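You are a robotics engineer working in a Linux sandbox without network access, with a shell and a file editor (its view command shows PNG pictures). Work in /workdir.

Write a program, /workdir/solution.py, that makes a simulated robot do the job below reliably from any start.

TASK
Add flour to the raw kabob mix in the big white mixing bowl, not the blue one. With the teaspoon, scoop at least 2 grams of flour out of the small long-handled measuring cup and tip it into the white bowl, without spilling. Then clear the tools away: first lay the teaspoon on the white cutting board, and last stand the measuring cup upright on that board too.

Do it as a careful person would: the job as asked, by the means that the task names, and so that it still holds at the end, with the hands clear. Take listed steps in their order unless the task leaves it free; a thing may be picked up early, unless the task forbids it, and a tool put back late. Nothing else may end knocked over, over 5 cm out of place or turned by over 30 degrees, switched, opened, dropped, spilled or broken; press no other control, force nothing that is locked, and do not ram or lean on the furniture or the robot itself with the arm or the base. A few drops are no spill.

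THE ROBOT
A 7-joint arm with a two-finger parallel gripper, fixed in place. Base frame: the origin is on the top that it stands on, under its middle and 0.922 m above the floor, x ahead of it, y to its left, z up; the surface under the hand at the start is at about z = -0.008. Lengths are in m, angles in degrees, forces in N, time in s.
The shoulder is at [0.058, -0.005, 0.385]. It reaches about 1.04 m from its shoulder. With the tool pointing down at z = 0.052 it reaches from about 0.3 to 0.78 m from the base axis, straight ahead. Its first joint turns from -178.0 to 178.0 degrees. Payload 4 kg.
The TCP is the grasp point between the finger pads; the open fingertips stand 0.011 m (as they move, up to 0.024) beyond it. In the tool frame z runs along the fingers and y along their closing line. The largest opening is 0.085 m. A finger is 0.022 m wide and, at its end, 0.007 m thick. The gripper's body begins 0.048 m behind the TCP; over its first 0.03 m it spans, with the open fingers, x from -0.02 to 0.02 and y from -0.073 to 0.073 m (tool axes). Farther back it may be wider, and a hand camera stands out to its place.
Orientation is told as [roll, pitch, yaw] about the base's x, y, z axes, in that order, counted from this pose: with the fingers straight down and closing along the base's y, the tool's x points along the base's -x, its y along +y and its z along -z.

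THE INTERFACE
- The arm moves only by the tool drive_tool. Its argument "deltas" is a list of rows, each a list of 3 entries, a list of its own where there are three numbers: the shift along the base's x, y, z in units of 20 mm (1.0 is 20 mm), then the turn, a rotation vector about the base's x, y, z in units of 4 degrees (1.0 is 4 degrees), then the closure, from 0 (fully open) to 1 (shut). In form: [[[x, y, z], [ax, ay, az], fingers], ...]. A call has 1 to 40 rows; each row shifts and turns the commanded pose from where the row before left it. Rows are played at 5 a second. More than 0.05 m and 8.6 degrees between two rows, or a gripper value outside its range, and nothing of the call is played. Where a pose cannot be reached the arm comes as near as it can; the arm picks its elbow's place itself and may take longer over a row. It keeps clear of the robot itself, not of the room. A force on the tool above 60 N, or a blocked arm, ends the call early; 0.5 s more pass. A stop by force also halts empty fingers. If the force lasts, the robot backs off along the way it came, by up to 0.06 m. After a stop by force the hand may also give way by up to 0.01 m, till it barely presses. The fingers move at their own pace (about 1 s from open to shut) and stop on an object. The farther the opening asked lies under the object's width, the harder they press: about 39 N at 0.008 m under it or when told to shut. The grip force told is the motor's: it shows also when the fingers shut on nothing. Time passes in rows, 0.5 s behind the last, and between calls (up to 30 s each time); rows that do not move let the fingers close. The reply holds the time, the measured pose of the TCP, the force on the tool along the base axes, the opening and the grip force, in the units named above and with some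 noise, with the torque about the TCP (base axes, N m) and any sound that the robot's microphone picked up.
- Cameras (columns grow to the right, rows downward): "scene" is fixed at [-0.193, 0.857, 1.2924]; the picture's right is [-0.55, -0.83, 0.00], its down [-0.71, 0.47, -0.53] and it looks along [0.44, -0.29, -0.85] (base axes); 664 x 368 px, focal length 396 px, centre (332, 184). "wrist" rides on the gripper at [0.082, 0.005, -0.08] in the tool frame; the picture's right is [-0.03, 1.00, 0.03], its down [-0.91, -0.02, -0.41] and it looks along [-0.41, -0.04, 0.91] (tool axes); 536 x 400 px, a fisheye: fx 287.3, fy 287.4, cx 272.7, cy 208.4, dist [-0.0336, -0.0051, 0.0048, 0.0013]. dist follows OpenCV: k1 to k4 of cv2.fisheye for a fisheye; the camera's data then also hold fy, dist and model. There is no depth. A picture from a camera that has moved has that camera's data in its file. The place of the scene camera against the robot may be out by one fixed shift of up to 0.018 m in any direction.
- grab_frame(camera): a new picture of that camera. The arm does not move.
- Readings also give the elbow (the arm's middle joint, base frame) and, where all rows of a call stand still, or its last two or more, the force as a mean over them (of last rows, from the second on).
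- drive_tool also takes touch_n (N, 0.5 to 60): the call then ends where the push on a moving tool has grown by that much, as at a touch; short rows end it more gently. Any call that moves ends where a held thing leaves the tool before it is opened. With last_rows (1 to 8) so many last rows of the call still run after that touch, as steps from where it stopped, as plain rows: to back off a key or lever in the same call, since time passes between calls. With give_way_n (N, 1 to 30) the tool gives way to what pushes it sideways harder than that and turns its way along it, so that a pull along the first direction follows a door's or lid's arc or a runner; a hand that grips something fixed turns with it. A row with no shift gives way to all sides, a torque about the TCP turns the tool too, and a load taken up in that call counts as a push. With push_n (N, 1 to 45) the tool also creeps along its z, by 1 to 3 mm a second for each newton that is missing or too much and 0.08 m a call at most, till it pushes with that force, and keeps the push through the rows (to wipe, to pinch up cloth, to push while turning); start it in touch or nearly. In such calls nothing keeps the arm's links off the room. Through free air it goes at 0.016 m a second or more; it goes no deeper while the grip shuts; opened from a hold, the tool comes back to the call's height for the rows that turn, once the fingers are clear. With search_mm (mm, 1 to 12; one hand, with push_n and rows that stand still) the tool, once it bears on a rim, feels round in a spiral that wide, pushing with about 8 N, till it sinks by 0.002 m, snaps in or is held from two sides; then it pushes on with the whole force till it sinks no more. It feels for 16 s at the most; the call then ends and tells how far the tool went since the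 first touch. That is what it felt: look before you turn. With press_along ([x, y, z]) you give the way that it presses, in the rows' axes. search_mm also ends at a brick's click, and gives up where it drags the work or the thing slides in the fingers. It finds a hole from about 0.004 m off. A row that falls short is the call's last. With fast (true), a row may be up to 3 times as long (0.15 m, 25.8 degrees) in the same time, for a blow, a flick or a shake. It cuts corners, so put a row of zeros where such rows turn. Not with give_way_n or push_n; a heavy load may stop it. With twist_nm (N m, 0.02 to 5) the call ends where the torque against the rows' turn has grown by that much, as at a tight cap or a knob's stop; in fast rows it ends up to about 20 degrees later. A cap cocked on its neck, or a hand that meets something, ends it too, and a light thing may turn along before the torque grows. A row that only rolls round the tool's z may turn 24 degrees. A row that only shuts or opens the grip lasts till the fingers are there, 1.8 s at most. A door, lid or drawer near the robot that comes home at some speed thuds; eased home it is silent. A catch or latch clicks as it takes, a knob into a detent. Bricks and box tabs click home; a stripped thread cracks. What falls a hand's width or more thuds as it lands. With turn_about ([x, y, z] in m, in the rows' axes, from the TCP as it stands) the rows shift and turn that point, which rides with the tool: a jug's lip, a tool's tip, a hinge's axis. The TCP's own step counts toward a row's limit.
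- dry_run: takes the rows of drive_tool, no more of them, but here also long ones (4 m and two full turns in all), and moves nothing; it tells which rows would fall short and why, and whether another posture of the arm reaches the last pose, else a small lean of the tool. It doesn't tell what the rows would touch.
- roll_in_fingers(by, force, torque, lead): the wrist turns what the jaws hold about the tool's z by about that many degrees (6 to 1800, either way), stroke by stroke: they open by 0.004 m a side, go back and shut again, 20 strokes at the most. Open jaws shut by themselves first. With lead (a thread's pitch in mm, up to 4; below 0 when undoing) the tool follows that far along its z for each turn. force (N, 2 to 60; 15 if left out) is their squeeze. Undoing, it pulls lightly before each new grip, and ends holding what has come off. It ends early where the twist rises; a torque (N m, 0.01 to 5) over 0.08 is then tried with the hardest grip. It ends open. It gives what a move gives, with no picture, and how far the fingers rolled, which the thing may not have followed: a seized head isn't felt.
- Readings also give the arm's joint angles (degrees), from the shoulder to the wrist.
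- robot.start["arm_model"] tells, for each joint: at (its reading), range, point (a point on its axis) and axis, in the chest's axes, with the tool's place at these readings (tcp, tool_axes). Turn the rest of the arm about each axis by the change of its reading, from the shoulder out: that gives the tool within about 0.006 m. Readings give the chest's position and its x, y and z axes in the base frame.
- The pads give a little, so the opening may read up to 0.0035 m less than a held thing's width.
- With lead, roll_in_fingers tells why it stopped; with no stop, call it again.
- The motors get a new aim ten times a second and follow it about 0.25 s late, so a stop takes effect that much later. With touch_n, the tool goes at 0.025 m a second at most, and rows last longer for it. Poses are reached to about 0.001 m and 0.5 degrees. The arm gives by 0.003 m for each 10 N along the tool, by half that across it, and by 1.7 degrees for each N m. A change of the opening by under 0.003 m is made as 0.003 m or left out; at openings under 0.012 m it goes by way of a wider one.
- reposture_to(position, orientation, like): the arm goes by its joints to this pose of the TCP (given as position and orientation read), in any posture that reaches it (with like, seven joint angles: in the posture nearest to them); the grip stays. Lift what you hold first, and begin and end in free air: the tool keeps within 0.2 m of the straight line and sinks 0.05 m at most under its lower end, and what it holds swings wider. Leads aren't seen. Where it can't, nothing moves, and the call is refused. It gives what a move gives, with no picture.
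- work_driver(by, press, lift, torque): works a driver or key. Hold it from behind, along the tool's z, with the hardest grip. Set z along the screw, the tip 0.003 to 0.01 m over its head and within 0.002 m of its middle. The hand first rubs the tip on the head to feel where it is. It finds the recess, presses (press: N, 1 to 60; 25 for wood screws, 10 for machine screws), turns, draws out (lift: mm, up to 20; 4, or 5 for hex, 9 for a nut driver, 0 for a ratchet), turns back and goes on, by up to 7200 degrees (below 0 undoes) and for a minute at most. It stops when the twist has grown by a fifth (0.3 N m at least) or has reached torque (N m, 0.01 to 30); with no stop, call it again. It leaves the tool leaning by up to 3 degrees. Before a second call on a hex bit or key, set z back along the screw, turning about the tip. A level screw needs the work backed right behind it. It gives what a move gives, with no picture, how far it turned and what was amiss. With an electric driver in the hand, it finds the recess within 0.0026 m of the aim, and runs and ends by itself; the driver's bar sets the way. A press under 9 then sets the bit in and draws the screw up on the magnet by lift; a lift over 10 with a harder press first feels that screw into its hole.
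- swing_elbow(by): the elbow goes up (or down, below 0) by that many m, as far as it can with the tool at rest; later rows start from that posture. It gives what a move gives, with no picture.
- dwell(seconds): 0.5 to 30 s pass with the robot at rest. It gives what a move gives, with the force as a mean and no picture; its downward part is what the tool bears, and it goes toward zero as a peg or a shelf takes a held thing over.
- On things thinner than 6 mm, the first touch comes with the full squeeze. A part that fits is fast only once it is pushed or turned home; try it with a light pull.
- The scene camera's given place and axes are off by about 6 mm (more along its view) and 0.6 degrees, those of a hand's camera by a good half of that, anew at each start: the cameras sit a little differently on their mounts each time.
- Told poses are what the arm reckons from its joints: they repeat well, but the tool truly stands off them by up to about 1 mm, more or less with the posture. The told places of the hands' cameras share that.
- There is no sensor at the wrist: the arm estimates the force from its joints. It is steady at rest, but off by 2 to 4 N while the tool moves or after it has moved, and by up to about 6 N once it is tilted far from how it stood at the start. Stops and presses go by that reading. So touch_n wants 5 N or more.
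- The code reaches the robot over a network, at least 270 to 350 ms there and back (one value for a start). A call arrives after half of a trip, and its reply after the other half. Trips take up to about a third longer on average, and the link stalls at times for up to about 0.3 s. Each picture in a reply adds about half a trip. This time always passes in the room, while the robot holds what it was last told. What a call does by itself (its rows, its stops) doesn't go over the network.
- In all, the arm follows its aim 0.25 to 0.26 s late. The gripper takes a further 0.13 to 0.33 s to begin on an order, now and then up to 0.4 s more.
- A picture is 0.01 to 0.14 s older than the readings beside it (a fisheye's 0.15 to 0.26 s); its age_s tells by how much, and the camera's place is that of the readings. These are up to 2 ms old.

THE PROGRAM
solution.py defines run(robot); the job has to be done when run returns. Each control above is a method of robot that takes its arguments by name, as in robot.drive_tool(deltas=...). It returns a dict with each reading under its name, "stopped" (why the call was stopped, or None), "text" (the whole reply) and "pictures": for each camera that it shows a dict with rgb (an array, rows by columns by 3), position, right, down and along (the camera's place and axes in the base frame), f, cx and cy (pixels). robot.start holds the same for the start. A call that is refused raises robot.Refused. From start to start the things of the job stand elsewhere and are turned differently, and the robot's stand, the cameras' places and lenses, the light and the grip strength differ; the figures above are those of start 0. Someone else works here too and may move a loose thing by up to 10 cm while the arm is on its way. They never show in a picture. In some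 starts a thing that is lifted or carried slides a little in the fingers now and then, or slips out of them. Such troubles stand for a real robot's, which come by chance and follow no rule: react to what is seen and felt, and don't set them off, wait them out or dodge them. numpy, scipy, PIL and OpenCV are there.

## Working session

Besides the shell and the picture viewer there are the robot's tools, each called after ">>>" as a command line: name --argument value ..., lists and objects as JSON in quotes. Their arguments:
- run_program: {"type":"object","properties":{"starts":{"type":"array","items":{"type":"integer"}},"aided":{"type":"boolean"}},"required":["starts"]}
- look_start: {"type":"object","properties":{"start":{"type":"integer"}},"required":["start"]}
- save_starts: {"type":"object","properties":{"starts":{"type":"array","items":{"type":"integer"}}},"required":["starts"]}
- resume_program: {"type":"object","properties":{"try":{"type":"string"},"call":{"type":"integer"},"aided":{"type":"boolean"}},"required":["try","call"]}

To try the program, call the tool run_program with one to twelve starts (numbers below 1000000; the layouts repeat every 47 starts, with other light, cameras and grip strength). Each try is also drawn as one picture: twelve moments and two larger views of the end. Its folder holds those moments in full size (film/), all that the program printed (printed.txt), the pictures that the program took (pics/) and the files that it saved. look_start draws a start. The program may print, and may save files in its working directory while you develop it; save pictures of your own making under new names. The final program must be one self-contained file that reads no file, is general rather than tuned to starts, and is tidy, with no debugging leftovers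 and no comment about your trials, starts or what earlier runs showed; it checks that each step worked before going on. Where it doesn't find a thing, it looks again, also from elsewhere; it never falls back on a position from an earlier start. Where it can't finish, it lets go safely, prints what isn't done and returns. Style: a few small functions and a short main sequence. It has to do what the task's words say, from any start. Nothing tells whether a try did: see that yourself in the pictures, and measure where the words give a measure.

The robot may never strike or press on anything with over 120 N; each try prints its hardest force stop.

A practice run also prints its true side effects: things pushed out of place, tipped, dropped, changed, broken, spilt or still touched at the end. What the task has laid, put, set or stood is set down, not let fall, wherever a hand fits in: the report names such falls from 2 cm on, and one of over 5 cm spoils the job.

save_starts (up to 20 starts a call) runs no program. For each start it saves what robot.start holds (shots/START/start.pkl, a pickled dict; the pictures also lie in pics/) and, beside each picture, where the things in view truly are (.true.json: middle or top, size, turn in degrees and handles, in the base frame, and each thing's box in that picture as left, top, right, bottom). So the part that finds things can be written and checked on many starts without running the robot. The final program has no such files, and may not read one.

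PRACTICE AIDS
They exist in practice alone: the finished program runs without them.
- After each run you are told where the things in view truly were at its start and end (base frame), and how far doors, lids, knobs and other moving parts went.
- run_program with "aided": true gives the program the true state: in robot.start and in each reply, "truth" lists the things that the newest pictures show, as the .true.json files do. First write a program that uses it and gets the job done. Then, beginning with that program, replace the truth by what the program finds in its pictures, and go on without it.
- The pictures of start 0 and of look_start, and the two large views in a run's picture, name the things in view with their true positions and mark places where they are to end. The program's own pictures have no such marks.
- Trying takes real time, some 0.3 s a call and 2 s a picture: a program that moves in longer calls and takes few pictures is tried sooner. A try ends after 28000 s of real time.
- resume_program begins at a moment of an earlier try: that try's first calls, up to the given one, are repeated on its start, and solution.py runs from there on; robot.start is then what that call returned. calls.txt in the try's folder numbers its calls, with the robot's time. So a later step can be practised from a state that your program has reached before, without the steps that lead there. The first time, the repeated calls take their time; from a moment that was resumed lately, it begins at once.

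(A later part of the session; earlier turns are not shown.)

```bash
cd /workdir; cat dev/mk.sh; wc -l dev/p?.py; cat dev/sm.sh
```

```text
#!/bin/bash
# mk.sh final | dev | override [extra.py]
cd /workdir/dev
cat p1.py p2.py p3.py p4.py > ../solution.py
if [ "$1" != final ]; then cat harness.py >> ../solution.py; echo "OVERRIDE = $([ $1 = override ] && echo True || echo False)" >> ../solution.py; [ -n "$2" ] && cat $2 >> ../solution.py; fi
python3 -c "exec(open('/workdir/solution.py').read())" && wc -l ../solution.py
   61 dev/p1.py
  249 dev/p2.py
  215 dev/p3.py
  529 dev/p4.py
 1054 total
#!/bin/bash
# short summary of dbg logs
for d in /workdir/runs/$1; do echo "== $(basename $d) $(grep -e END $d/dbg.txt | cut -c1-16) w:$(grep weigh $d/dbg.txt | awk '{printf " %s",$2}') low:$(grep lower $d/dbg.txt | awk '{printf " %s",$2}') unch:$(grep unchanged $d/dbg.txt | awk '{printf " %s",$2}') z:$(grep calib $d/dbg.txt | sed 's/.*\]//')"; awk '/^#/{h=$1" "$2} /Trouble|Not done|STOPPED|REFUSED|TEXT|!!!|Error|False|File/{print "  ",h,substr($0,1,170)}' $d/dbg.txt | grep -v -e swing_elbow -e "REFUSED reposture" -e "Trouble: stopped" | uniq -c | cut -c6-150; done
```

```bash
cd /workdir; cat dev/p1.py dev/p2.py
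```

```text
"""Spoons flour from the measuring cup into the white bowl, then puts the teaspoon and the cup on the cutting board.

Lengths are in m and angles in degrees. Frames are 4 x 4 arrays, or arrays of them where many ways are weighed at once.
The hand's x points to its camera and its z to the wrist. The spoon's x points to its tip, the cup's along its handle.
The board's x points to the work space beside it and its y away from the robot.
"""
from contextlib import suppress
from itertools import product

import cv2
import numpy as np
from numpy.linalg import inv, norm
from scipy import ndimage
from scipy.optimize import least_squares
from scipy.spatial.transform import Rotation


class Trouble(Exception):
    """A step did not work."""


# ---------------------------------------------------------------- geometry

UP = np.array([0.0, 0.0, 1.0])


def wrap(angle):
    return (angle + 180) % 360 - 180


def unit(angle):
    return np.array([np.cos(np.radians(angle)), np.sin(np.radians(angle)), 0.0])


def bearing(vectors):
    return np.degrees(np.arctan2(vectors[..., 1], vectors[..., 0]))


def frame(x=0, y=0, z=0, heading=0, pitch=0, roll=0):
    numbers = np.stack(np.broadcast_arrays(x, y, z, heading, pitch, roll), -1)
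    rows = numbers.reshape(-1, 6)
    frames = np.tile(np.eye(4), (len(rows), 1, 1))
    frames[:, :3, :3] = Rotation.from_euler("ZYX", rows[:, 3:], degrees=True).as_matrix()
    frames[:, :3, 3] = rows[:, :3]
    return frames.reshape(*numbers.shape[:-1], 4, 4)


def apply(frames, points):
    return np.asarray(points) @ frames[..., :3, :3].swapaxes(-1, -2) + frames[..., None, :3, 3]


def choices(*ranges):
    """Every combination of the values, as one column for each range."""
    return np.array(list(product(*ranges)), float).T[..., None]


def grid(base, xs, ys, step):
    x, y = np.meshgrid(np.arange(*xs, step), np.arange(*ys, step))
    return apply(base, np.dstack([x, y, 0 * x]))


# ---------------------------------------------------------------- sight

def both_sides(corners, count):
    """Evenly spaced points along a line of corners (mm) on a thing's right, and along its mirror image."""
    corners = np.array(corners) / 1000
    along = np.r_[0, np.cumsum(norm(np.diff(corners, axis=0), axis=1))]
    side = np.array([np.interp(np.linspace(0, along[-1], count), along, c) for c in corners.T]).T
    return [side, side[::-1] * [1, -1, 1]]


def rim(radius, height, count):
    return both_sides([radius * unit(angle) + height * UP for angle in range(-176, 0, 4)], count)


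HEAD = both_sides([[23.8, -3.5, 12], [27, -7.5, 11.5], [32, -11.4, 11], [38, -13.7, 11], [45, -14.4, 11],
                   [53, -13.4, 11], [60, -10.8, 11], [65, -7.6, 11], [68.3, -3.8, 11], [69, -0.5, 11]], 22)
HANDLE = both_sides([[-70, -1, 2], [-68.5, -3, 2], [-65, -4.4, 2], [-50, -4.5, 2], [-30, -3.9, 5.5], [-10, -2.9, 10],
                     [10, -2.2, 13.5], [20, -2.3, 13]], 28)
SPOON = HEAD + HANDLE
CUP = rim(34.5, 43, 24) + both_sides([[40, -8.5, 43], [96, -10.5, 43], [102, -8, 43], [105, -3, 43]], 16)
BOWL = rim(124, 114, 40)


class View:
    """One picture, with its camera's place and the part of it that the hand and its load leave clear."""

    def __init__(self, picture, mount=np.eye(4), hidden=()):
        self.picture, self.rgb, self.edge_maps = picture, np.float32(picture["rgb"]), {}
        self.told = frame(*picture["position"])
        self.told[:3, :3] = np.array([picture[axis] for axis in ("right", "down", "along")]).T
        self.camera, self.fisheye = self.told @ mount, picture.get("model") == "fisheye"
        height, width, _ = self.rgb.shape
        self.clear = np.pad(np.ones((height - 6, width - 6), np.float32), 3)
        if self.fisheye:
            self.clear *= cv2.circle(0 * self.clear, (width // 2, height // 2), width // 2, 1, -1)
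        for corners in hidden:
            self.hide(corners)

    def hide(self, corners, margin=0):
        corners = np.concatenate([corners + margin * unit(angle) for angle in range(0, 360, 45)])
        cv2.fillConvexPoly(self.clear, cv2.convexHull(np.int32(self.project(corners).round())), 0)

    def project(self, points):
        local, lens = apply(inv(self.camera), points), self.picture
        off = np.hypot(local[..., :1], local[..., 1:2]) + 1e-9
        angle = np.minimum(np.arctan2(off, local[..., 2:]), 1.5)
        bent = angle * np.polyval([*lens["dist"][::-1], 1], angle ** 2) if self.fisheye else np.tan(angle)
        focal, centre = [lens["f"], lens.get("fy", lens["f"])], [lens["cx"], lens["cy"]]
        return np.float32(local[..., :2] / off * bent * focal + centre)

    def edges(self, blur):
        """Edge directions as vectors at twice their angle, so that light on dark counts like dark on light."""
        if blur not in self.edge_maps:
            shade = cv2.GaussianBlur(np.log(self.rgb + 15), (0, 0), blur)
            edges = ((cv2.Scharr(shade, -1, 1, 0) + 1j * cv2.Scharr(shade, -1, 0, 1)) ** 2).sum(-1)
            edges /= abs(edges) + 2 * np.median(abs(edges)) + 1e-9
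            edges = np.dstack([edges.real, edges.imag])
            self.edge_maps[blur] = cv2.GaussianBlur(edges, (0, 0), blur) - cv2.GaussianBlur(edges, (0, 0), 12 * blur)
        return self.edge_maps[blur]

    def colours(self, points):
        """The colours at a grid of points, and which of the points are in sight."""
        pixels = self.project(points)
        return sample(self.rgb, pixels), sample(self.clear, pixels) > 0.5


def sample(image, pixels):
    return cv2.remap(image, pixels, None, cv2.INTER_LINEAR)


def support(views, points, directions, blur):
    """How well the views show edges through the points along the directions, and which points any of them sees."""
    total = count = 0
    for view in views:
        pixels = view.project(points)
        way = (view.project(points + 0.002 * directions) - pixels) @ [1, 1j]
        seen = sample(view.clear, pixels)
        total = total - seen * (sample(view.edges(blur), pixels) @ [1, 1j] * np.exp(-2j * np.angle(way))).real
        count = count + seen
    return total / np.maximum(count, min(len(views), 2.5)), count > 0


def verdict(parts):
    """One score from those of an outline's parts: the weakest counts as much as all together."""
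    return (np.min(parts, 0) + np.mean(parts, 0)) / 2


def search(views, shape, zone, headings, blur):
    """Frames for an outline in a level zone (frame, x range, y range), the likeliest first."""
    (base, *ranges), points, step, layer = zone, np.concatenate(shape), 0.002 * blur, 0.004
    heights = points[0, 2] + np.round((points[:, 2] - points[0, 2]) / layer) * layer
    slopes = np.concatenate([bearing(np.gradient(part, axis=0)) for part in shape])
    pad = int(norm(points[:, :2], axis=1).max() / step) + 2
    wide = grid(base, *np.add(ranges, [-pad * step, pad * step]), step)
    fields = {z: [np.float32(support(views, wide + z * UP, base[:3, :3] @ unit(angle), blur)[0]) for angle in (0, 45)]
              for z in set(heights)}
    places, scores = wide[pad:-pad, pad:-pad], []
    rows, columns, _ = places.shape
    for heading in headings:
        cells = np.round(apply(frame(heading=heading), points) / step).astype(int) + pad
        votes = (sum(float(share) * field[j:j + rows, i:i + columns]
                     for share, field in zip(unit(2 * (slope + heading)), fields[z]))
                 for (i, j, _), z, slope in zip(cells, heights, slopes))
        scores.append(verdict([sum(next(votes) for _ in part) / len(part) for part in shape]))
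    best, turn = np.max(scores, 0), bearing(base[:, 0]) + np.array(headings)[np.argmax(scores, 0)]
    peaks = best == ndimage.maximum_filter(best, int(0.02 / step))
    return frame(*places[peaks].T, turn[peaks])[np.argsort(-best[peaks])]


def match(views, shape, frames, blur, sizes=1.0):
    """How well the views show the outline at each of the frames."""
    parts = []
    for part in shape:
        ahead = np.gradient(part, axis=0)
        ahead = apply(frames, ahead / norm(ahead, axis=1, keepdims=True)) - frames[:, None, :3, 3]
        votes, seen = support(views, apply(frames, part * sizes), ahead, blur)
        parts.append(votes.sum(1) / np.maximum(seen.sum(1), 0.4 * len(part)))
    return verdict(parts)


def fit(views, shape, start, size, spread, blur):
    """Shifts, turns and scales an outline (seven spreads, in its axes) onto edges. Returns score, frame and size."""
    random, free = np.random.default_rng(0), np.sign(spread)
    trials = random.normal(size=(1500, 7))
    for step in 0.4 * 0.75 ** np.arange(10):
        *numbers, growth = (trials * spread).T
        frames, sizes = start @ frame(*numbers), size + growth
        scores = match(views, shape, frames, blur, sizes[:, None, None])
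        elite = np.argsort(0.004 * trials ** 2 @ free - scores)[:20]
        first, second, third = trials[random.choice(elite, (3, 300))]
        trials = np.r_[trials[elite], first + 0.4 * (second - third) + step * random.normal(size=first.shape)]
    return scores[elite[0]], frames[elite[0]], sizes[elite[0]]


def fits_on_rim(views, cup, heading, size):
    """Fits the handle of a spoon that leans on the cup's rim, with its tip in the cup or its end on the counter."""
    turn, side, pitch = choices(range(-24, 25, 2), np.arange(-0.018, 0.019, 0.002), (-26, -21, 22, 27, 32, 37, 42))
    along = np.where(pitch > 0, 0.07, -0.07) - 0.034 / np.sin(np.radians(pitch))
    frames = frame(*cup[:3, 3], heading + turn) @ frame(-0.034, side, 0.043, 0, pitch) @ frame(-along, 0, -0.011)
    starts = frames[np.argsort(-match(views, HANDLE, frames[:, 0], 1))[:8], 0]
    return [fit(views, HANDLE, at, size, [0.008, 0.002, 0.002, 2, 3, 0, 0], 0.75) for at in starts]


def is_blue(views, points):
    red, _, blue = sum(rgb[seen].sum(0) for rgb, seen in (view.colours(points[None]) for view in views))
    return blue > 1.25 * red


def find_board(views, zone, headings):
    """The frame of the pale rectangle that carries green and red vegetables, or None."""
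    step = 0.006
    points = grid(*zone, step)
    colours, seen = map(np.array, zip(*(view.colours(points) for view in views)))
    rgb = np.float32((colours * seen[..., None]).sum(0) / np.maximum(seen.sum(0), 1)[..., None])
    red, green, blue = np.moveaxis(rgb + 10, -1, 0)
    greens = np.float32((green > 1.1 * red) & (green > 1.8 * blue))
    reds = np.float32((red > 2.6 * green) & (red > 130))
    pale = np.maximum(np.clip((rgb.min(-1) - 50) / 50, 0, 1), np.maximum(greens, reds))
    food = np.minimum(cv2.blur(greens, (41, 41)) / 0.05, 1) * np.minimum(cv2.blur(reds, (61, 61)) / 0.005, 1)
    best, board = 0.15, None
    for heading in headings:
        local = abs(grid(frame(heading=-heading), (-0.3, 0.301), (-0.3, 0.301), step))
        beyond = (local[..., :2] - [0.206, 0.165]).max(-1)
        inner, outer = (beyond < 0) & (beyond > -0.05), (beyond > 0) & (beyond < 0.04)
        score = cv2.filter2D(pale, -1, inner / inner.sum() - outer / outer.sum()) * food
        if score.max() > best:
            best, board = score.max(), frame(*points.reshape(-1, 3)[score.argmax()], bearing(zone[0][:, 0]) + heading)
    if board is not None and inv(board)[1, 3] > 0:
        board = board @ frame(heading=180)
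    return board


def calibrate(views, points):
    """How the hand's camera sits on its mount, and the counter's height, from its grain at a grid of points."""
    sift, found, pairs = cv2.SIFT_create(2500, contrastThreshold=0.01), [], []
    for view in views:
        rgb, seen = view.colours(points)
        keys, marks = sift.detectAndCompute(np.uint8(rgb.mean(-1)), np.uint8(seen))
        if len(keys) < 20:
            continue
        places = points[0, 0] + np.array([key.pt for key in keys]) @ (points[[0, 1], [1, 0]] - points[0, 0])
        for other, other_places, other_marks in found:
            matches = cv2.BFMatcher(crossCheck=True).match(marks, other_marks)
            both = np.array([(places[m.queryIdx], other_places[m.trainIdx]) for m in matches])
            both = both[norm(both[:, 0] - both[:, 1], axis=1) < 0.025]
            pairs.append([(v, apply(inv(v.told), both[:, i])) for i, v in enumerate((view, other))])
        found.append((view, places, marks))
    if sum(len(pair[0][1]) for pair in pairs) < 50:
        raise Trouble("too little of the counter is seen")

    def land(view, rays, guess):
        camera = view.told @ frame(*guess[:3] / 1000, *guess[3:6] / 10)
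        rays = rays @ camera[:3, :3].T
        return 1000 * (camera[:2, 3] + rays[:, :2] * (guess[6] / 1000 - camera[2, 3]) / rays[:, 2:])

    def misfit(guess):
        apart = [(land(*a, guess) - land(*b, guess)).ravel() for a, b in pairs]
        return np.concatenate(apart + [guess[:6] / 100] * 2000)

    guess = np.zeros(7)
    for tolerance in (4, 0.5):
        guess = least_squares(misfit, guess, loss="cauchy", f_scale=tolerance).x
    return frame(*guess[:3] / 1000, *guess[3:6] / 10), guess[6] / 1000


def plain(view, points):
    """Which points of a 2 mm grid the view shows, and which of them look pale and smooth."""
    rgb, seen = view.colours(points)
    seen = ndimage.binary_erosion(seen, iterations=3, border_value=1)
    shade = cv2.GaussianBlur(np.log(rgb + 15), (0, 0), 0.8)
    rough = cv2.morphologyEx(shade, cv2.MORPH_GRADIENT, np.ones((3, 3))).max(-1)
    return seen, seen & (rough < 0.2) & (shade[..., 2] > np.percentile(shade[..., 2], 90) - 0.9)


class Board:
    """The bare part of the cutting board's top, as the views show it."""
    STEP, HALF = 0.002, np.array([0.26, 0.2])

    def __init__(self, top, views):
        self.top, self.points = top, grid(top, *zip(-self.HALF, self.HALF), self.STEP)
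        seen, smooth = map(np.array, zip(*(plain(view, self.points) for view in views)))
        patches, count = ndimage.label(ndimage.binary_opening(seen.any(0) & (smooth == seen).all(0), iterations=5))
        if not count:
            raise Trouble("no bare board is to be seen")
        self.bare = patches == np.bincount(patches[patches > 0]).argmax()
        self.open = self.bare.copy()
        self.open[:np.argmax(self.bare.sum(1) > 0.1 / self.STEP) + 8] = True

    def depth(self, area, points):
        """How far the points lie inside an area: the bare one, or the open one, which goes on past the front edge."""
        inside = (ndimage.distance_transform_edt(area) - ndimage.distance_transform_edt(~area)) * self.STEP
        cells = (apply(inv(self.top), points)[..., :2] + self.HALF) / self.STEP
        return ndimage.map_coordinates(inside.T, np.moveaxis(cells, -1, 0), order=1, mode="nearest")

    def is_unchanged(self, view):
        seen, smooth = plain(view, self.points)
        return (seen & ~smooth & self.bare).sum() < 0.3 * max((seen & self.bare).sum(), 1000)


def weigh(full, empty):
    """Grams of flour in the pale heap that only the first picture of the spoon's bowl (0.5 mm a pixel) shows."""
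    red, green, blue = np.moveaxis(full + 5, -1, 0)
    pale = (green > 0.65 * red) & (blue > 0.45 * red)
    white = np.percentile(green * pale, 93)
    changed = cv2.GaussianBlur(abs(full - empty).mean(-1), (0, 0), 4) > 0.12 * white
    area = ndimage.binary_opening(pale & changed & (green > 0.7 * white), iterations=4).sum() / 4
    return 3.4 * (area / 640) ** 1.5
```

```bash
cd /workdir; cat dev/p3.py
```

```text
# ---------------------------------------------------------------- motion

OPEN = 0.085
# Balls (x, y, z, radius) that enclose the hand and its camera.
HAND = np.array([[0, 0, 0.02, 0.025], [0, 0.04, 0.06, 0.03], [0, -0.04, 0.06, 0.03], [0, 0, 0.11, 0.045],
                 [0.08, 0, 0.09, 0.03], [0.02, 0, 0.17, 0.07], [0, 0, 0.24, 0.05], [0, 0, 0.31, 0.06]])
# Points on the knuckles of nearly shut fingers.
KNUCKLES = list(product((-0.011, 0.011), (-0.036, -0.02, 0.02, 0.036), [0.032]))


def strides(way):
    """The shifts and the turns from each frame of a way to the next."""
    turns = Rotation.from_matrix(way[1:, :3, :3] @ way[:-1, :3, :3].swapaxes(1, 2)).as_rotvec(degrees=True)
    return np.diff(way[:, :3, 3], axis=0), turns


def clearance(points, things):
    """How far the points are from the things' outlines and from the walls under them."""
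    nearest = np.ones(points.shape[:-1])
    for top in (top for thing in things if thing.at is not None for top in thing.points()[::2]):
        nearest = np.minimum(nearest, norm(np.maximum(points - top, [-np.inf, -np.inf, 0]), axis=-1))
    return nearest


class Arm:
    """Moves the hand within the arm's limits, clear of the furniture and of the things that stand about."""

    def __init__(self, robot):
        model = robot.start["arm_model"]
        joints = np.array([*model["point"][1::2], model["tcp"]])
        self.links = norm(np.diff(joints, axis=0), axis=1)
        self.shoulder = joints[0] + robot.start["chest position"]
        self.robot, self.reading, self.opening = robot, robot.start, OPEN
        self.aim, self.counter, self.obstacles = self.hand, None, []

    @property
    def hand(self):
        roll, pitch, yaw = self.reading["orientation"]
        return frame(*self.reading["position"], yaw + 180, -pitch, -roll)

    @property
    def gap(self):
        return self.reading["finger_gap"]

    @property
    def is_empty(self):
        return self.gap < 0.0012

    @property
    def height(self):
        return self.aim[2, 3] - self.counter[2, 3]

    @property
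    def cruise(self):
        """The height at which the hand, and its load when it is shut, pass over all that stands on the counter."""
        return 0.21 if self.opening else 0.27

    @property
    def cramped(self):
        """Whether the elbow can reach the cupboards."""
        return self.counter is not None and apply(inv(self.counter), [self.shoulder])[0, 1] + self.links[0] > 0

    def outward(self, places):
        return bearing(places[..., :3, 3] - self.shoulder)

    def distance(self, places):
        return norm(places[..., :2, 3] - self.shoulder[:2], axis=-1)

    def polar(self, hands, by_wrist=True):
        """Radius, swing and height of the wrist (or fingers) from the shoulder; the hand's twist, pitch and roll."""
        place = hands[..., :3, 3] + hands[..., :3, 2] * self.links[2] * by_wrist - self.shoulder
        twist = wrap(bearing(hands[..., 0]) - bearing(place))
        pitch, roll = -np.degrees(np.arcsin(hands[..., 2, 0])), bearing(hands[..., 2, 2:0:-1])
        return norm(place[..., :2], axis=-1), bearing(place), place[..., 2], twist, pitch, roll

    def between(self, first, last, count, by_wrist=True):
        """The way from one hand frame to another that leads the wrist (or the fingers) round the shoulder."""
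        ends = zip(self.polar(first, by_wrist), self.polar(last, by_wrist))
        radius, swing, height, *angles = (np.linspace(*pair, count + 1, axis=-1) for pair in ends)
        return frame(*self.shoulder, swing) @ frame(radius, 0, height, *angles) @ frame(z=-self.links[2] * by_wrist)

    def posture(self, hands):
        """The seven joint angles with the elbow up."""
        (upper, fore, _), (radius, swing, height, *_) = self.links, self.polar(hands)
        elbow = np.arccos(np.clip((radius ** 2 + height ** 2 - upper ** 2 - fore ** 2) / (2 * upper * fore), -1, 1))
        lift = np.degrees(np.arctan2(radius, height) - np.arctan2(fore * np.sin(elbow), upper + fore * np.cos(elbow)))
        rest = inv(frame(heading=swing, pitch=lift + np.degrees(elbow))) @ hands @ frame(pitch=180)
        roll = wrap(2 * bearing(rest[..., 2])) / 2
        rest = frame(heading=-roll) @ rest
        bend, twist = bearing(rest[..., [2, 0], 2]), bearing(rest[..., 1, [1, 0]])
        return np.array([swing, lift, 0 * swing, np.degrees(elbow), -roll, bend, -twist])

    def strain(self, ways):
        """By how many degrees each way (a row of hand frames) straightens or twists the wrist too far."""
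        *_, bend, twist = self.posture(ways)
        return np.maximum(10 - bend.min(-1), 0) + np.maximum(abs(twist).max(-1) - 150, 0)

    def footing(self, points):
        """How far the points lie behind the counter's front edge, which turns a corner beside the board."""
        along, back, _ = np.moveaxis(apply(inv(self.counter), points), -1, 0)
        return np.maximum(along - 0.34, back + 0.16)

    def room(self, hands):
        """The least margin that each hand frame leaves, with a degree of joint travel counted as some mm."""
        radius, swing, height, twist, _, _ = self.polar(hands)
        span, (_, lift, *_, bend, _) = np.hypot(radius, height), self.posture(hands)
        margins = [self.links[:2].sum() - 0.004 - span, span - 0.26,
                   (93 - abs(swing)) * 0.003, (114 - abs(bend)) * 0.003, (160 - abs(twist)) * 0.001]
        balls = apply(hands, HAND[:, :3])
        elbow = apply(frame(*self.shoulder, swing, lift), [self.links[0] * UP])
        balls = np.concatenate([balls, (balls[..., -1:, :] + elbow) / 2, elbow], -2)
        along, back, up = np.moveaxis(apply(inv(self.counter), balls), -1, 0)
        cupboards, sill = np.interp(up, [0.3, 0.44], [0.25, 0.11]) - back, 0.85 - along
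        gaps = np.min([up, cupboards, sill, clearance(balls, self.obstacles)], 0) - [*HAND[:, 3], 0.06, 0.07]
        return np.min(margins + [gaps.min(-1)], 0)

    def crowding(self, hands):
        """A cost for each hand frame at which the knuckles come close to a thing."""
        return 50 * np.maximum(0.02 - clearance(apply(hands, KNUCKLES), self.obstacles).min(-1), 0)

    def best(self, ways, cost, per_strain=0.0003):
        """The index of the way that is cheap, has room and strains the wrist little."""
        room = self.room(ways).min(1) if len(ways) else np.zeros(1)
        if room.max() <= 0:
            raise Trouble("the hand has no room")
        cost = np.ravel(cost) - np.minimum(room, 0.025) + per_strain * self.strain(ways)
        return np.argmin(np.where(room > 0, cost, np.inf))

    def drive(self, *hands, shift=0.03, turn=6, **touch):
        """Goes through the hand frames in strides of that size. Returns whether a touch that was asked for ended it."""
        way = [self.aim]
        for hand in hands:
            whole = 10 * norm(strides(self.between(way[-1], hand, 10)), axis=-1).max(1)
            way += list(self.between(way[-1], hand, int(max(whole / [shift, turn])) + 1)[1:])
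        count = 5 if self.cramped and not touch else 40
        for first in range(0, len(way) - 1, count):
            if self.cramped and abs(self.reading["joint angles"][2]) > 12:
                with suppress(self.robot.Refused):
                    self.reading = self.robot.swing_elbow(by=0.2)
            part = np.array(way[first:first + count + 1])
            rows = [[(move / 0.02).tolist(), (swivel / 4).tolist(), 1 - self.opening / OPEN]
                    for move, swivel in zip(*strides(part))]
            self.reading, self.aim = self.robot.drive_tool(deltas=rows, **touch), part[-1]
            stopped = self.reading["stopped"]
            if stopped or norm(self.hand[:3, 3] - self.aim[:3, 3]) > 0.006 or abs(self.hand - self.aim).max() > 0.06:
                self.aim = self.hand
                if touch and stopped and "force" in stopped:
                    return True
                raise Trouble(stopped or "the arm fell short")
        return False

    def aloft(self, hand):
        """The hand frame lifted to the cruising height, and drawn in as far as reach and cupboards need."""
        inward, = choices(np.arange(0, 0.25, 0.01))
        share, (x, y, _) = np.linspace(0.25, 1, 4), -unit(self.outward(hand))
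        up = max(self.counter[2, 3] + self.cruise - hand[2, 3], 0)
        ways = frame(inward * x * share, inward * y * share, up * share) @ hand
        return ways[np.argmax(np.minimum(self.room(ways), 0.015).sum(1) - 0.05 * inward[:, 0]), -1]

    def rise(self):
        if self.height < self.cruise - 0.02:
            self.drive(self.aloft(self.aim))

    def reposture(self, hand):
        """Goes by the joints to the hand frame, with the elbow up. Returns whether the robot found a way."""
        _, swing, _, twist, pitch, roll = map(float, self.polar(hand))
        try:
            self.reading = self.robot.reposture_to(position=hand[:3, 3].tolist(), like=self.posture(hand).tolist(),
                                                   orientation=[-roll, -pitch, wrap(swing + twist + 180)])
        except self.robot.Refused:
            return False
        self.aim = self.hand if self.reading["stopped"] else hand
        if self.reading["stopped"]:
            raise Trouble(self.reading["stopped"])
        return True

    def travel(self, hand):
        """Goes up, across at once or else in stages, and down to the hand frame."""
        self.rise()
        above = self.aloft(hand)
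        if not self.reposture(above):
            for stage in self.between(self.aim, above, 4)[1:]:
                if not self.reposture(stage):
                    self.drive(stage)
        if not np.allclose(above, hand):
            self.drive(hand)

    def creep(self, *hands):
        """Goes slowly through hand frames where it is to touch nothing."""
        if self.drive(*hands, shift=0.005, touch_n=8):
            raise Trouble("the hand met something")

    def lower(self, hand):
        """Goes down till it feels the surface. Returns how far over the hand frame that was."""
        for _ in range(3):
            if not self.drive(frame(z=-0.012) @ hand, shift=0.002, touch_n=7):
                raise Trouble("no surface was felt")
            if self.hand[2, 3] < hand[2, 3] + 0.004:
                break
        return self.hand[2, 3] - hand[2, 3]

    def grip(self, opening):
        self.opening = min(opening, OPEN)
        self.reading = self.robot.drive_tool(deltas=[[[0, 0, 0], [0, 0, 0], 1 - self.opening / OPEN]] * 2)

    def outline(self):
        """Corner points of the fingertips, of the links behind them and of the palm."""
        half = self.gap / 2
        tip = [(half, -0.025), (half + 0.01, -0.025), (half, 0.03), (half + 0.016, 0.03)]
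        links = [(half + 0.004, 0.018), (half + 0.028, 0.018), (0.008, 0.075), (0.078, 0.06), (0.078, 0.09)]
        palm = list(product((0, 0.04), (0.06, 0.09)))
        return [apply(self.hand, [[x, side * y, z] for x in (-width, width) for y, z in corners])
                for side in (1, -1) for width, corners in ((0.013, tip), (0.02, links), (0.03, palm))]
```

```bash
cd /workdir; sed -n 1,290p dev/p4.py
```

```text
# ---------------------------------------------------------------- the job

LEAST_GRAMS, ENOUGH_GRAMS, AMPLE_GRAMS = 2.0, 2.9, 3.5
ON_EDGE = 0.004  # The fingers shut farther than this on a spoon that has rolled onto its side.
BOARD_TOP = frame(z=0.011)
APPROACH = frame(z=np.array([0.06, 0]))
# Where the counter is looked at (board axes), from how far, and with what turn, lean and tilt of the camera.
SURVEY = [(0.05, -0.03, 0.42, -15, -10, 0), (0.36, -0.04, 0.33, 45, 0, 22), (0.42, -0.22, 0.33, 25, 15, -22),
          (0.50, -0.02, 0.33, -10, -25, 0), (0.45, -0.16, 0.33, -45, 0, 22), (0.75, -0.10, 0.42, -60, -10, -10)]
# The same for a thing that has left its place, counted from there.
SECOND_LOOK = [(0, 0.07, 0.34, 30, 0, 15), (0, 0, 0.34, 0, -25, 0), (0, -0.07, 0.34, -30, 0, -15)]
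# The spoon's tip through the cup: mm ahead of the cup's axis, mm over its foot, and the spoon's pitch.
SCOOP = np.array([[-3, 62, 58], [-4, 25, 60], [-3, 4, 60], [10, 4, 49], [23, 4, 39], [26, 15, 30], [28, 30, 17],
                  [28, 48, 2], [20, 66, -5]])


class Thing:
    """A thing's outline, the headings and the blur at which to look for it, and how it was last seen to lie."""

    def __init__(self, name, shape, headings, blur):
        self.name, self.shape, self.headings, self.blur = name, shape, headings, blur
        self.at, self.size, self.roll, self.contrast, self.lost = None, 1.0, 0.0, 1.0, True

    @property
    def pitch(self):
        return -np.degrees(np.arcsin(self.at[2, 0]))

    @property
    def leans(self):
        return abs(self.pitch) > 5

    def points(self):
        return apply(self.at, np.concatenate(self.shape) * self.size)

    def footprints(self, places):
        return apply(places, np.concatenate(self.shape)[::3] * [1, 1, 0])


def spoon_grips(lean, roll=0, heading=0):
    """Hand frames, in the spoon's axes, that pinch the handle with the fingertips' rear corners on the counter."""
    return frame(-0.009, 0, abs(roll) / 3000, heading, 0, roll) @ frame(-0.011, pitch=-lean) @ frame(0.011, 0, 0.0235)


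class Job:
    def __init__(self, robot):
        self.robot, self.arm = robot, Arm(robot)
        self.spoon = Thing("teaspoon", SPOON, range(0, 360, 3), 0.75)
        self.cup = Thing("measuring cup", CUP, range(0, 360, 3), 1.0)
        self.bowl = Thing("white bowl", BOWL, [0], 2.5)
        self.arm.obstacles = [self.cup, self.bowl]
        self.eye, = apply(inv(self.arm.hand), [robot.start["pictures"]["wrist"]["position"]])
        self.mount, self.board = np.eye(4), None
        self.held = self.hold = self.taken_from = None
        self.grams, self.spoon_is_full, self.furrows, self.blocked_grips = 0.0, False, [], []

    # Looking

    def snap(self, load_hidden=True):
        view = View(self.robot.grab_frame(camera="wrist")["pictures"]["wrist"], self.mount, self.arm.outline())
        if self.held:
            self.held.at = self.arm.hand @ inv(self.hold)
            if load_hidden:
                view.hide(self.held.points(), 0.006)
        return view

    def look_at(self, place, distance, turn, lean=0, tilt=0):
        """A view of the place, from as near to that side as the hand can get."""
        turns, leans, tilts = choices(range(-120, 121, 15), range(-30, 31, 5), range(-30, 31, 10))
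        hands = (frame(*place[:3, 3], self.arm.outward(place), lean + leans, tilt + tilts)
                 @ frame(0, 0, distance, turn + turns, -12) @ frame(*-self.eye))
        with suppress(Trouble):
            self.arm.travel(hands[self.arm.best(hands, abs(turns) * 0.0002 + np.hypot(leans, tilts) * 0.001), 0])
        return self.snap()

    def scan(self):
        return [self.look_at(self.arm.counter @ frame(x, y), *how) for x, y, *how in SURVEY]

    def survey(self):
        """Finds the board, learns the counter's height and the camera's mount, and looks for the things."""
        for swing in (0, 20, -40):
            if swing:
                self.arm.drive(frame(heading=swing) @ self.arm.aim)
            scene = View(self.robot.grab_frame(camera="scene")["pictures"]["scene"])
            views = [scene, self.snap()] if swing else [scene]
            board = find_board(views, (frame(), (-1.2, 1.2), (-1.2, 1.2)), range(0, 180, 2))
            if board is not None:
                break
        else:
            raise Trouble("the cutting board is not to be seen")
        self.arm.counter = board
        views = self.scan()
        self.mount, height = calibrate(views, grid(board, (0.24, 0.7), (-0.4, 0.15), 0.001))
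        for view in views:
            view.camera = view.told @ self.mount
        closer = find_board(views[:1], (board @ frame(z=height) @ BOARD_TOP, (-0.4, 0.4), (-0.4, 0.4)), range(-10, 11))
        self.arm.counter = board @ frame(z=height) if closer is None else closer @ inv(BOARD_TOP)
        for thing in (self.bowl, self.cup, self.spoon):
            self.spot(thing, views)

    def candidates(self, thing, views, within):
        """Likely frames on the counter. For a thing that has left its place: those near it, also on bare board."""
        zone = self.arm.counter, (0.22, 0.9 if thing is self.bowl else 0.75), (-0.42, 0.19)
        frames = search(views, thing.shape, zone, thing.headings, thing.blur)
        if thing.at is None:
            return frames[:6]
        groups = [frames]
        if self.board:
            zone = self.board.top, (-0.2, 0.2), (-0.16, 0.12)
            frames = search(views, thing.shape, zone, thing.headings, thing.blur)
            groups.append(frames[self.board.depth(self.board.bare, frames[:, :3, 3]) > 0.006])
        return [at for frames in groups for at in frames[norm(frames[:, :2, 3] - thing.at[:2, 3], axis=1) < within][:4]]

    def spoon_is_over_cup(self):
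        spoon, cup = self.spoon.at, self.cup.at
        return spoon is not None and cup is not None and norm((inv(cup) @ spoon @ frame(0.05))[:2, 3]) < 0.06

    def doubt(self, thing, at):
        """What is taken off a score where the edge of the counter, the board or the bowl may pass for the thing."""
        on_edge = self.arm.footing([at[:3, 3]])[0] < 0.01 or abs((inv(self.arm.counter) @ at)[0, 3] - 0.2) < 0.035
        on_bowl = thing is not self.bowl and self.bowl.at is not None and norm((at - self.bowl.at)[:2, 3]) < 0.13
        return 0.06 * (on_edge or on_bowl)

    def spot(self, thing, views, within=np.inf, least=0.16):
        """Whether the views show the thing anywhere, and a spoon that was lost over the cup also on its rim."""
        spread = np.array([0.002, 0.002, 0, 2 * (thing is not self.bowl), 0, 0, 0.012]) * max(thing.blur, 1)
        found = [fit(views, thing.shape, at, 1.0, spread, thing.blur) for at in self.candidates(thing, views, within)]
        if thing is self.spoon and self.spoon_is_over_cup():
            found += fits_on_rim(views, self.cup.at, bearing(thing.at[:, 0]), thing.size)
        found = [(score - self.doubt(thing, at), at, size) for score, at, size in found]
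        for score, at, size in sorted(found, key=lambda result: -result[0]):
            if score > least and not (thing is self.bowl and is_blue(views, apply(at, np.concatenate(BOWL)))):
                thing.at, thing.size, thing.lost = at, size, False
                return True
        return False

    def seek(self, thing):
        """Looks round the thing's last place, then all over. If it has not moved, it counts as hard to see."""
        thing.lost, last = True, thing.at
        if last is not None:
            place = frame(*last[:2, 3], self.arm.counter[2, 3], self.arm.outward(last))
            views = [self.look_at(place @ frame(x, y), *how) for x, y, *how in SECOND_LOOK]
            if self.spot(thing, views, within=0.15, least=0.2) and norm(thing.at[:3, 3] - last[:3, 3]) < 0.004:
                thing.contrast *= 0.7
        if thing.lost and not self.spot(thing, self.scan()):
            raise Trouble(f"the {thing.name} is not to be seen")

    def check(self, thing, view):
        """Whether the thing is seen about where it is thought to be. If so, its frame is made more exact."""
        if thing is self.bowl:
            shape, spread, least = BOWL, [0.01, 0.01, 0, 0, 0, 0, 0], 0.22
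        elif thing is self.cup:
            halves = [np.concatenate(CUP[side::2]) for side in (0, 1)]
            shape, spread, least = halves, [0.004, 0.004, 0, 3, 0, 0, 0], 0.22
        elif thing.leans:
            shape, spread, least = HANDLE, [0.003, 0.003, 0, 2, 0, 0, 0], 0.11
        else:
            shape, spread, least = SPOON, [0.003, 0.003, 0, 2, 0, 10, 0.015], 0.14
        score, at, size = fit([view], shape, thing.at, thing.size, spread, max(thing.blur, 1))
        if score < least * thing.contrast:
            return False
        thing.at = frame(*at[:3, 3], bearing(at[:, 0]), thing.pitch) @ frame(y=-0.008 * at[2, 1])
        thing.size, thing.roll = size, np.degrees(at[2, 1])
        return True

    def insist(self, thing):
        thing.lost = not self.check(thing, self.snap())
        if thing.lost:
            raise Trouble(f"the {thing.name} is not where it was")

    def check_hold(self, view):
        """Whether the spoon is seen about where the fingers should hold it. If so, the hold is made more exact."""
        self.check_gap()
        spread = [0.007, 0.001, 0.0007, 1, 1.2, 2, 0]
        score, at, _ = fit([view], [np.concatenate(HEAD)], self.spoon.at, self.spoon.size, spread, 1)
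        if score > 0.17:
            self.spoon.at, self.hold = at, inv(at) @ self.arm.hand
        return score > 0.17

    def see_board(self):
        """Maps the bare part of the board. The cup is put back first, since it would hide the board."""
        if self.held is self.cup:
            self.put_down(self.taken_from)
        top = self.arm.counter @ BOARD_TOP
        self.board = Board(top, [self.look_at(top @ frame(x, -0.07), 0.34, -15) for x in (-0.08, 0.1)])

    # Taking and putting down

    def check_gap(self):
        if self.arm.is_empty:
            raise Trouble("the fingers are empty")

    def reach_for(self, thing, grip):
        """Brings the open hand over the thing, looks again, and returns the hand frame for the grip."""
        self.arm.travel(APPROACH[0] @ thing.at @ grip)
        self.insist(thing)
        return thing.at @ grip

    def lift(self, thing):
        """Shuts the fingers on the thing between them and lifts it."""
        self.arm.grip(0)
        if self.arm.is_empty:
            thing.at, thing.lost = None, True
            raise Trouble(f"the fingers shut on no {thing.name}")
        hold = inv(thing.at) @ self.arm.hand
        self.held, self.hold, self.taken_from = thing, hold @ frame(y=inv(hold)[1, 3]), thing.at
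        self.arm.obstacles = [other for other in (self.cup, self.bowl) if other is not thing]
        self.arm.drive(APPROACH[0] @ self.arm.aim, shift=0.008)
        self.check_gap()

    def carry(self, hand):
        """Takes the load to the hand frame in a low arc over the counter or, if none is free, up and across."""
        arm, direct = self.arm, self.arm.between(self.arm.aim, hand, 16, by_wrist=False)
        out, up = choices(np.arange(0, 0.13, 0.02), np.arange(0, 0.13, 0.03))
        bulge, swing = np.sin(np.linspace(0, np.pi, 17)), np.radians(arm.outward(direct))
        ways = (frame(out * bulge * np.cos(swing), out * bulge * np.sin(swing), up * bulge) @ direct)[:, 1:]
        load = self.held.footprints(ways @ inv(self.hold))
        passes = clearance(load, arm.obstacles).min((1, 2)) > 0.01
        free = passes & (arm.room(ways).min(1) > 0) & (arm.strain(ways) < 10)
        cost = np.ravel(up + 0.3 * out) - 3 * np.minimum(arm.footing(load.mean(2)).min(1), 0.04)
        if free.any():
            arm.drive(*ways[free][np.argmin(cost[free])], shift=0.025)
        else:
            arm.travel(hand)
        self.check_gap()

    def free_places(self, thing):
        """Frames for the thing on the counter beside the board, with costs that favour the near and roomy ones."""
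        x, y, heading = choices(np.arange(0.27, 0.62, 0.03), np.arange(-0.3, 0.1, 0.03), range(0, 360, 15))
        places = self.arm.counter @ frame(x, y, 0, heading)
        points = thing.footprints(places[:, 0])
        others = clearance(points, [self.cup if thing is self.spoon else self.spoon]) - 0.015
        bowl, stand = norm(points - self.bowl.at[:3, 3], axis=-1) - 0.14, norm(points, axis=-1) - 0.24
        board = apply(inv(self.arm.counter), points)[..., 0] - 0.23
        clear = np.min([others, bowl, stand, board, self.arm.footing(points) / 3], (0, 2))
        cost = 0.03 * norm(places[:, 0, :3, 3] - thing.at[:3, 3], axis=1) - 2 * np.minimum(clear, 0.025)
        return places[clear > 0], cost[clear > 0]

    def let_go(self):
        """Opens the fingers a little, draws them straight up if they are low, and opens them wide."""
        self.arm.grip(self.arm.gap + 0.014)
        self.held, self.spoon_is_full, self.arm.obstacles = None, False, [self.cup, self.bowl]
        self.arm.drive(frame(z=np.clip(0.11 - self.arm.height, 0, 0.06)) @ self.arm.aim, shift=0.012)
        self.arm.grip(OPEN)

    def put_down(self, place, on_board=False):
        """Sets the held thing down by feel, draws the fingers up and sees that it stays there."""
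        thing, hand = self.held, place @ self.hold
        self.carry(APPROACH[0] @ hand)
        if on_board and not self.board.is_unchanged(self.snap()):
            self.board = None
            raise Trouble("the board is not as it was")
        self.arm.lower(hand)
        thing.at = place
        self.let_go()
        if not self.check(thing, self.snap()):
            self.seek(thing)
        if norm(thing.at[:3, 3] - place[:3, 3]) > 0.025:
            raise Trouble(f"the {thing.name} did not stay where it was put")

    def level_spoon(self, grip, grips):
        """If the spoon lies rolled, presses lightly on the flat end of its handle. Returns whether it did."""
        presses = self.spoon.at @ frame(-0.04, 0, 0.004) @ grips[:, 0]
        change = abs(grips - grip).max((1, 2, 3)) + self.arm.crowding(presses) + (self.arm.room(presses) <= 0)
        if abs(self.spoon.roll) < 6 or change.min() > 0.5 or self.arm.footing(self.spoon.points()).min() < 0:
            return False
        above, press = APPROACH[0] @ self.spoon.at @ grip, presses[change.argmin()]
        self.arm.drive(above, shift=0.016)
        self.arm.grip(0.003)
        self.arm.drive(frame(z=0.014) @ press, shift=0.012)
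        self.arm.lower(press)
        self.arm.opening = 0.05
        self.arm.drive(frame(z=0.03) @ press, above, shift=0.016)
        self.insist(self.spoon)
        return True

    def straddle_spoon(self, grip):
        """Lowers the half-open fingers round the handle and sees that it is still between them."""
        hand = self.spoon.at @ grip
        self.arm.grip(0.024)
        self.arm.drive(frame(z=0.018) @ hand, shift=0.012)
        blocked = self.arm.drive(hand, shift=0.005, touch_n=8) if self.spoon.leans else self.arm.lower(hand) > 0.005
        if blocked:
            self.blocked_grips.append(grip)
            raise Trouble("the fingers came down on something")
        self.arm.drive(frame(z=0.0007) @ self.arm.aim)
        self.insist(self.spoon)

    def draw_spoon_in(self):
        """Hooks the fingertips behind the spoon, draws it nearer and looks where it has come to lie."""
        side, lean = choices((-90, 90), range(20, 56, 5))
```

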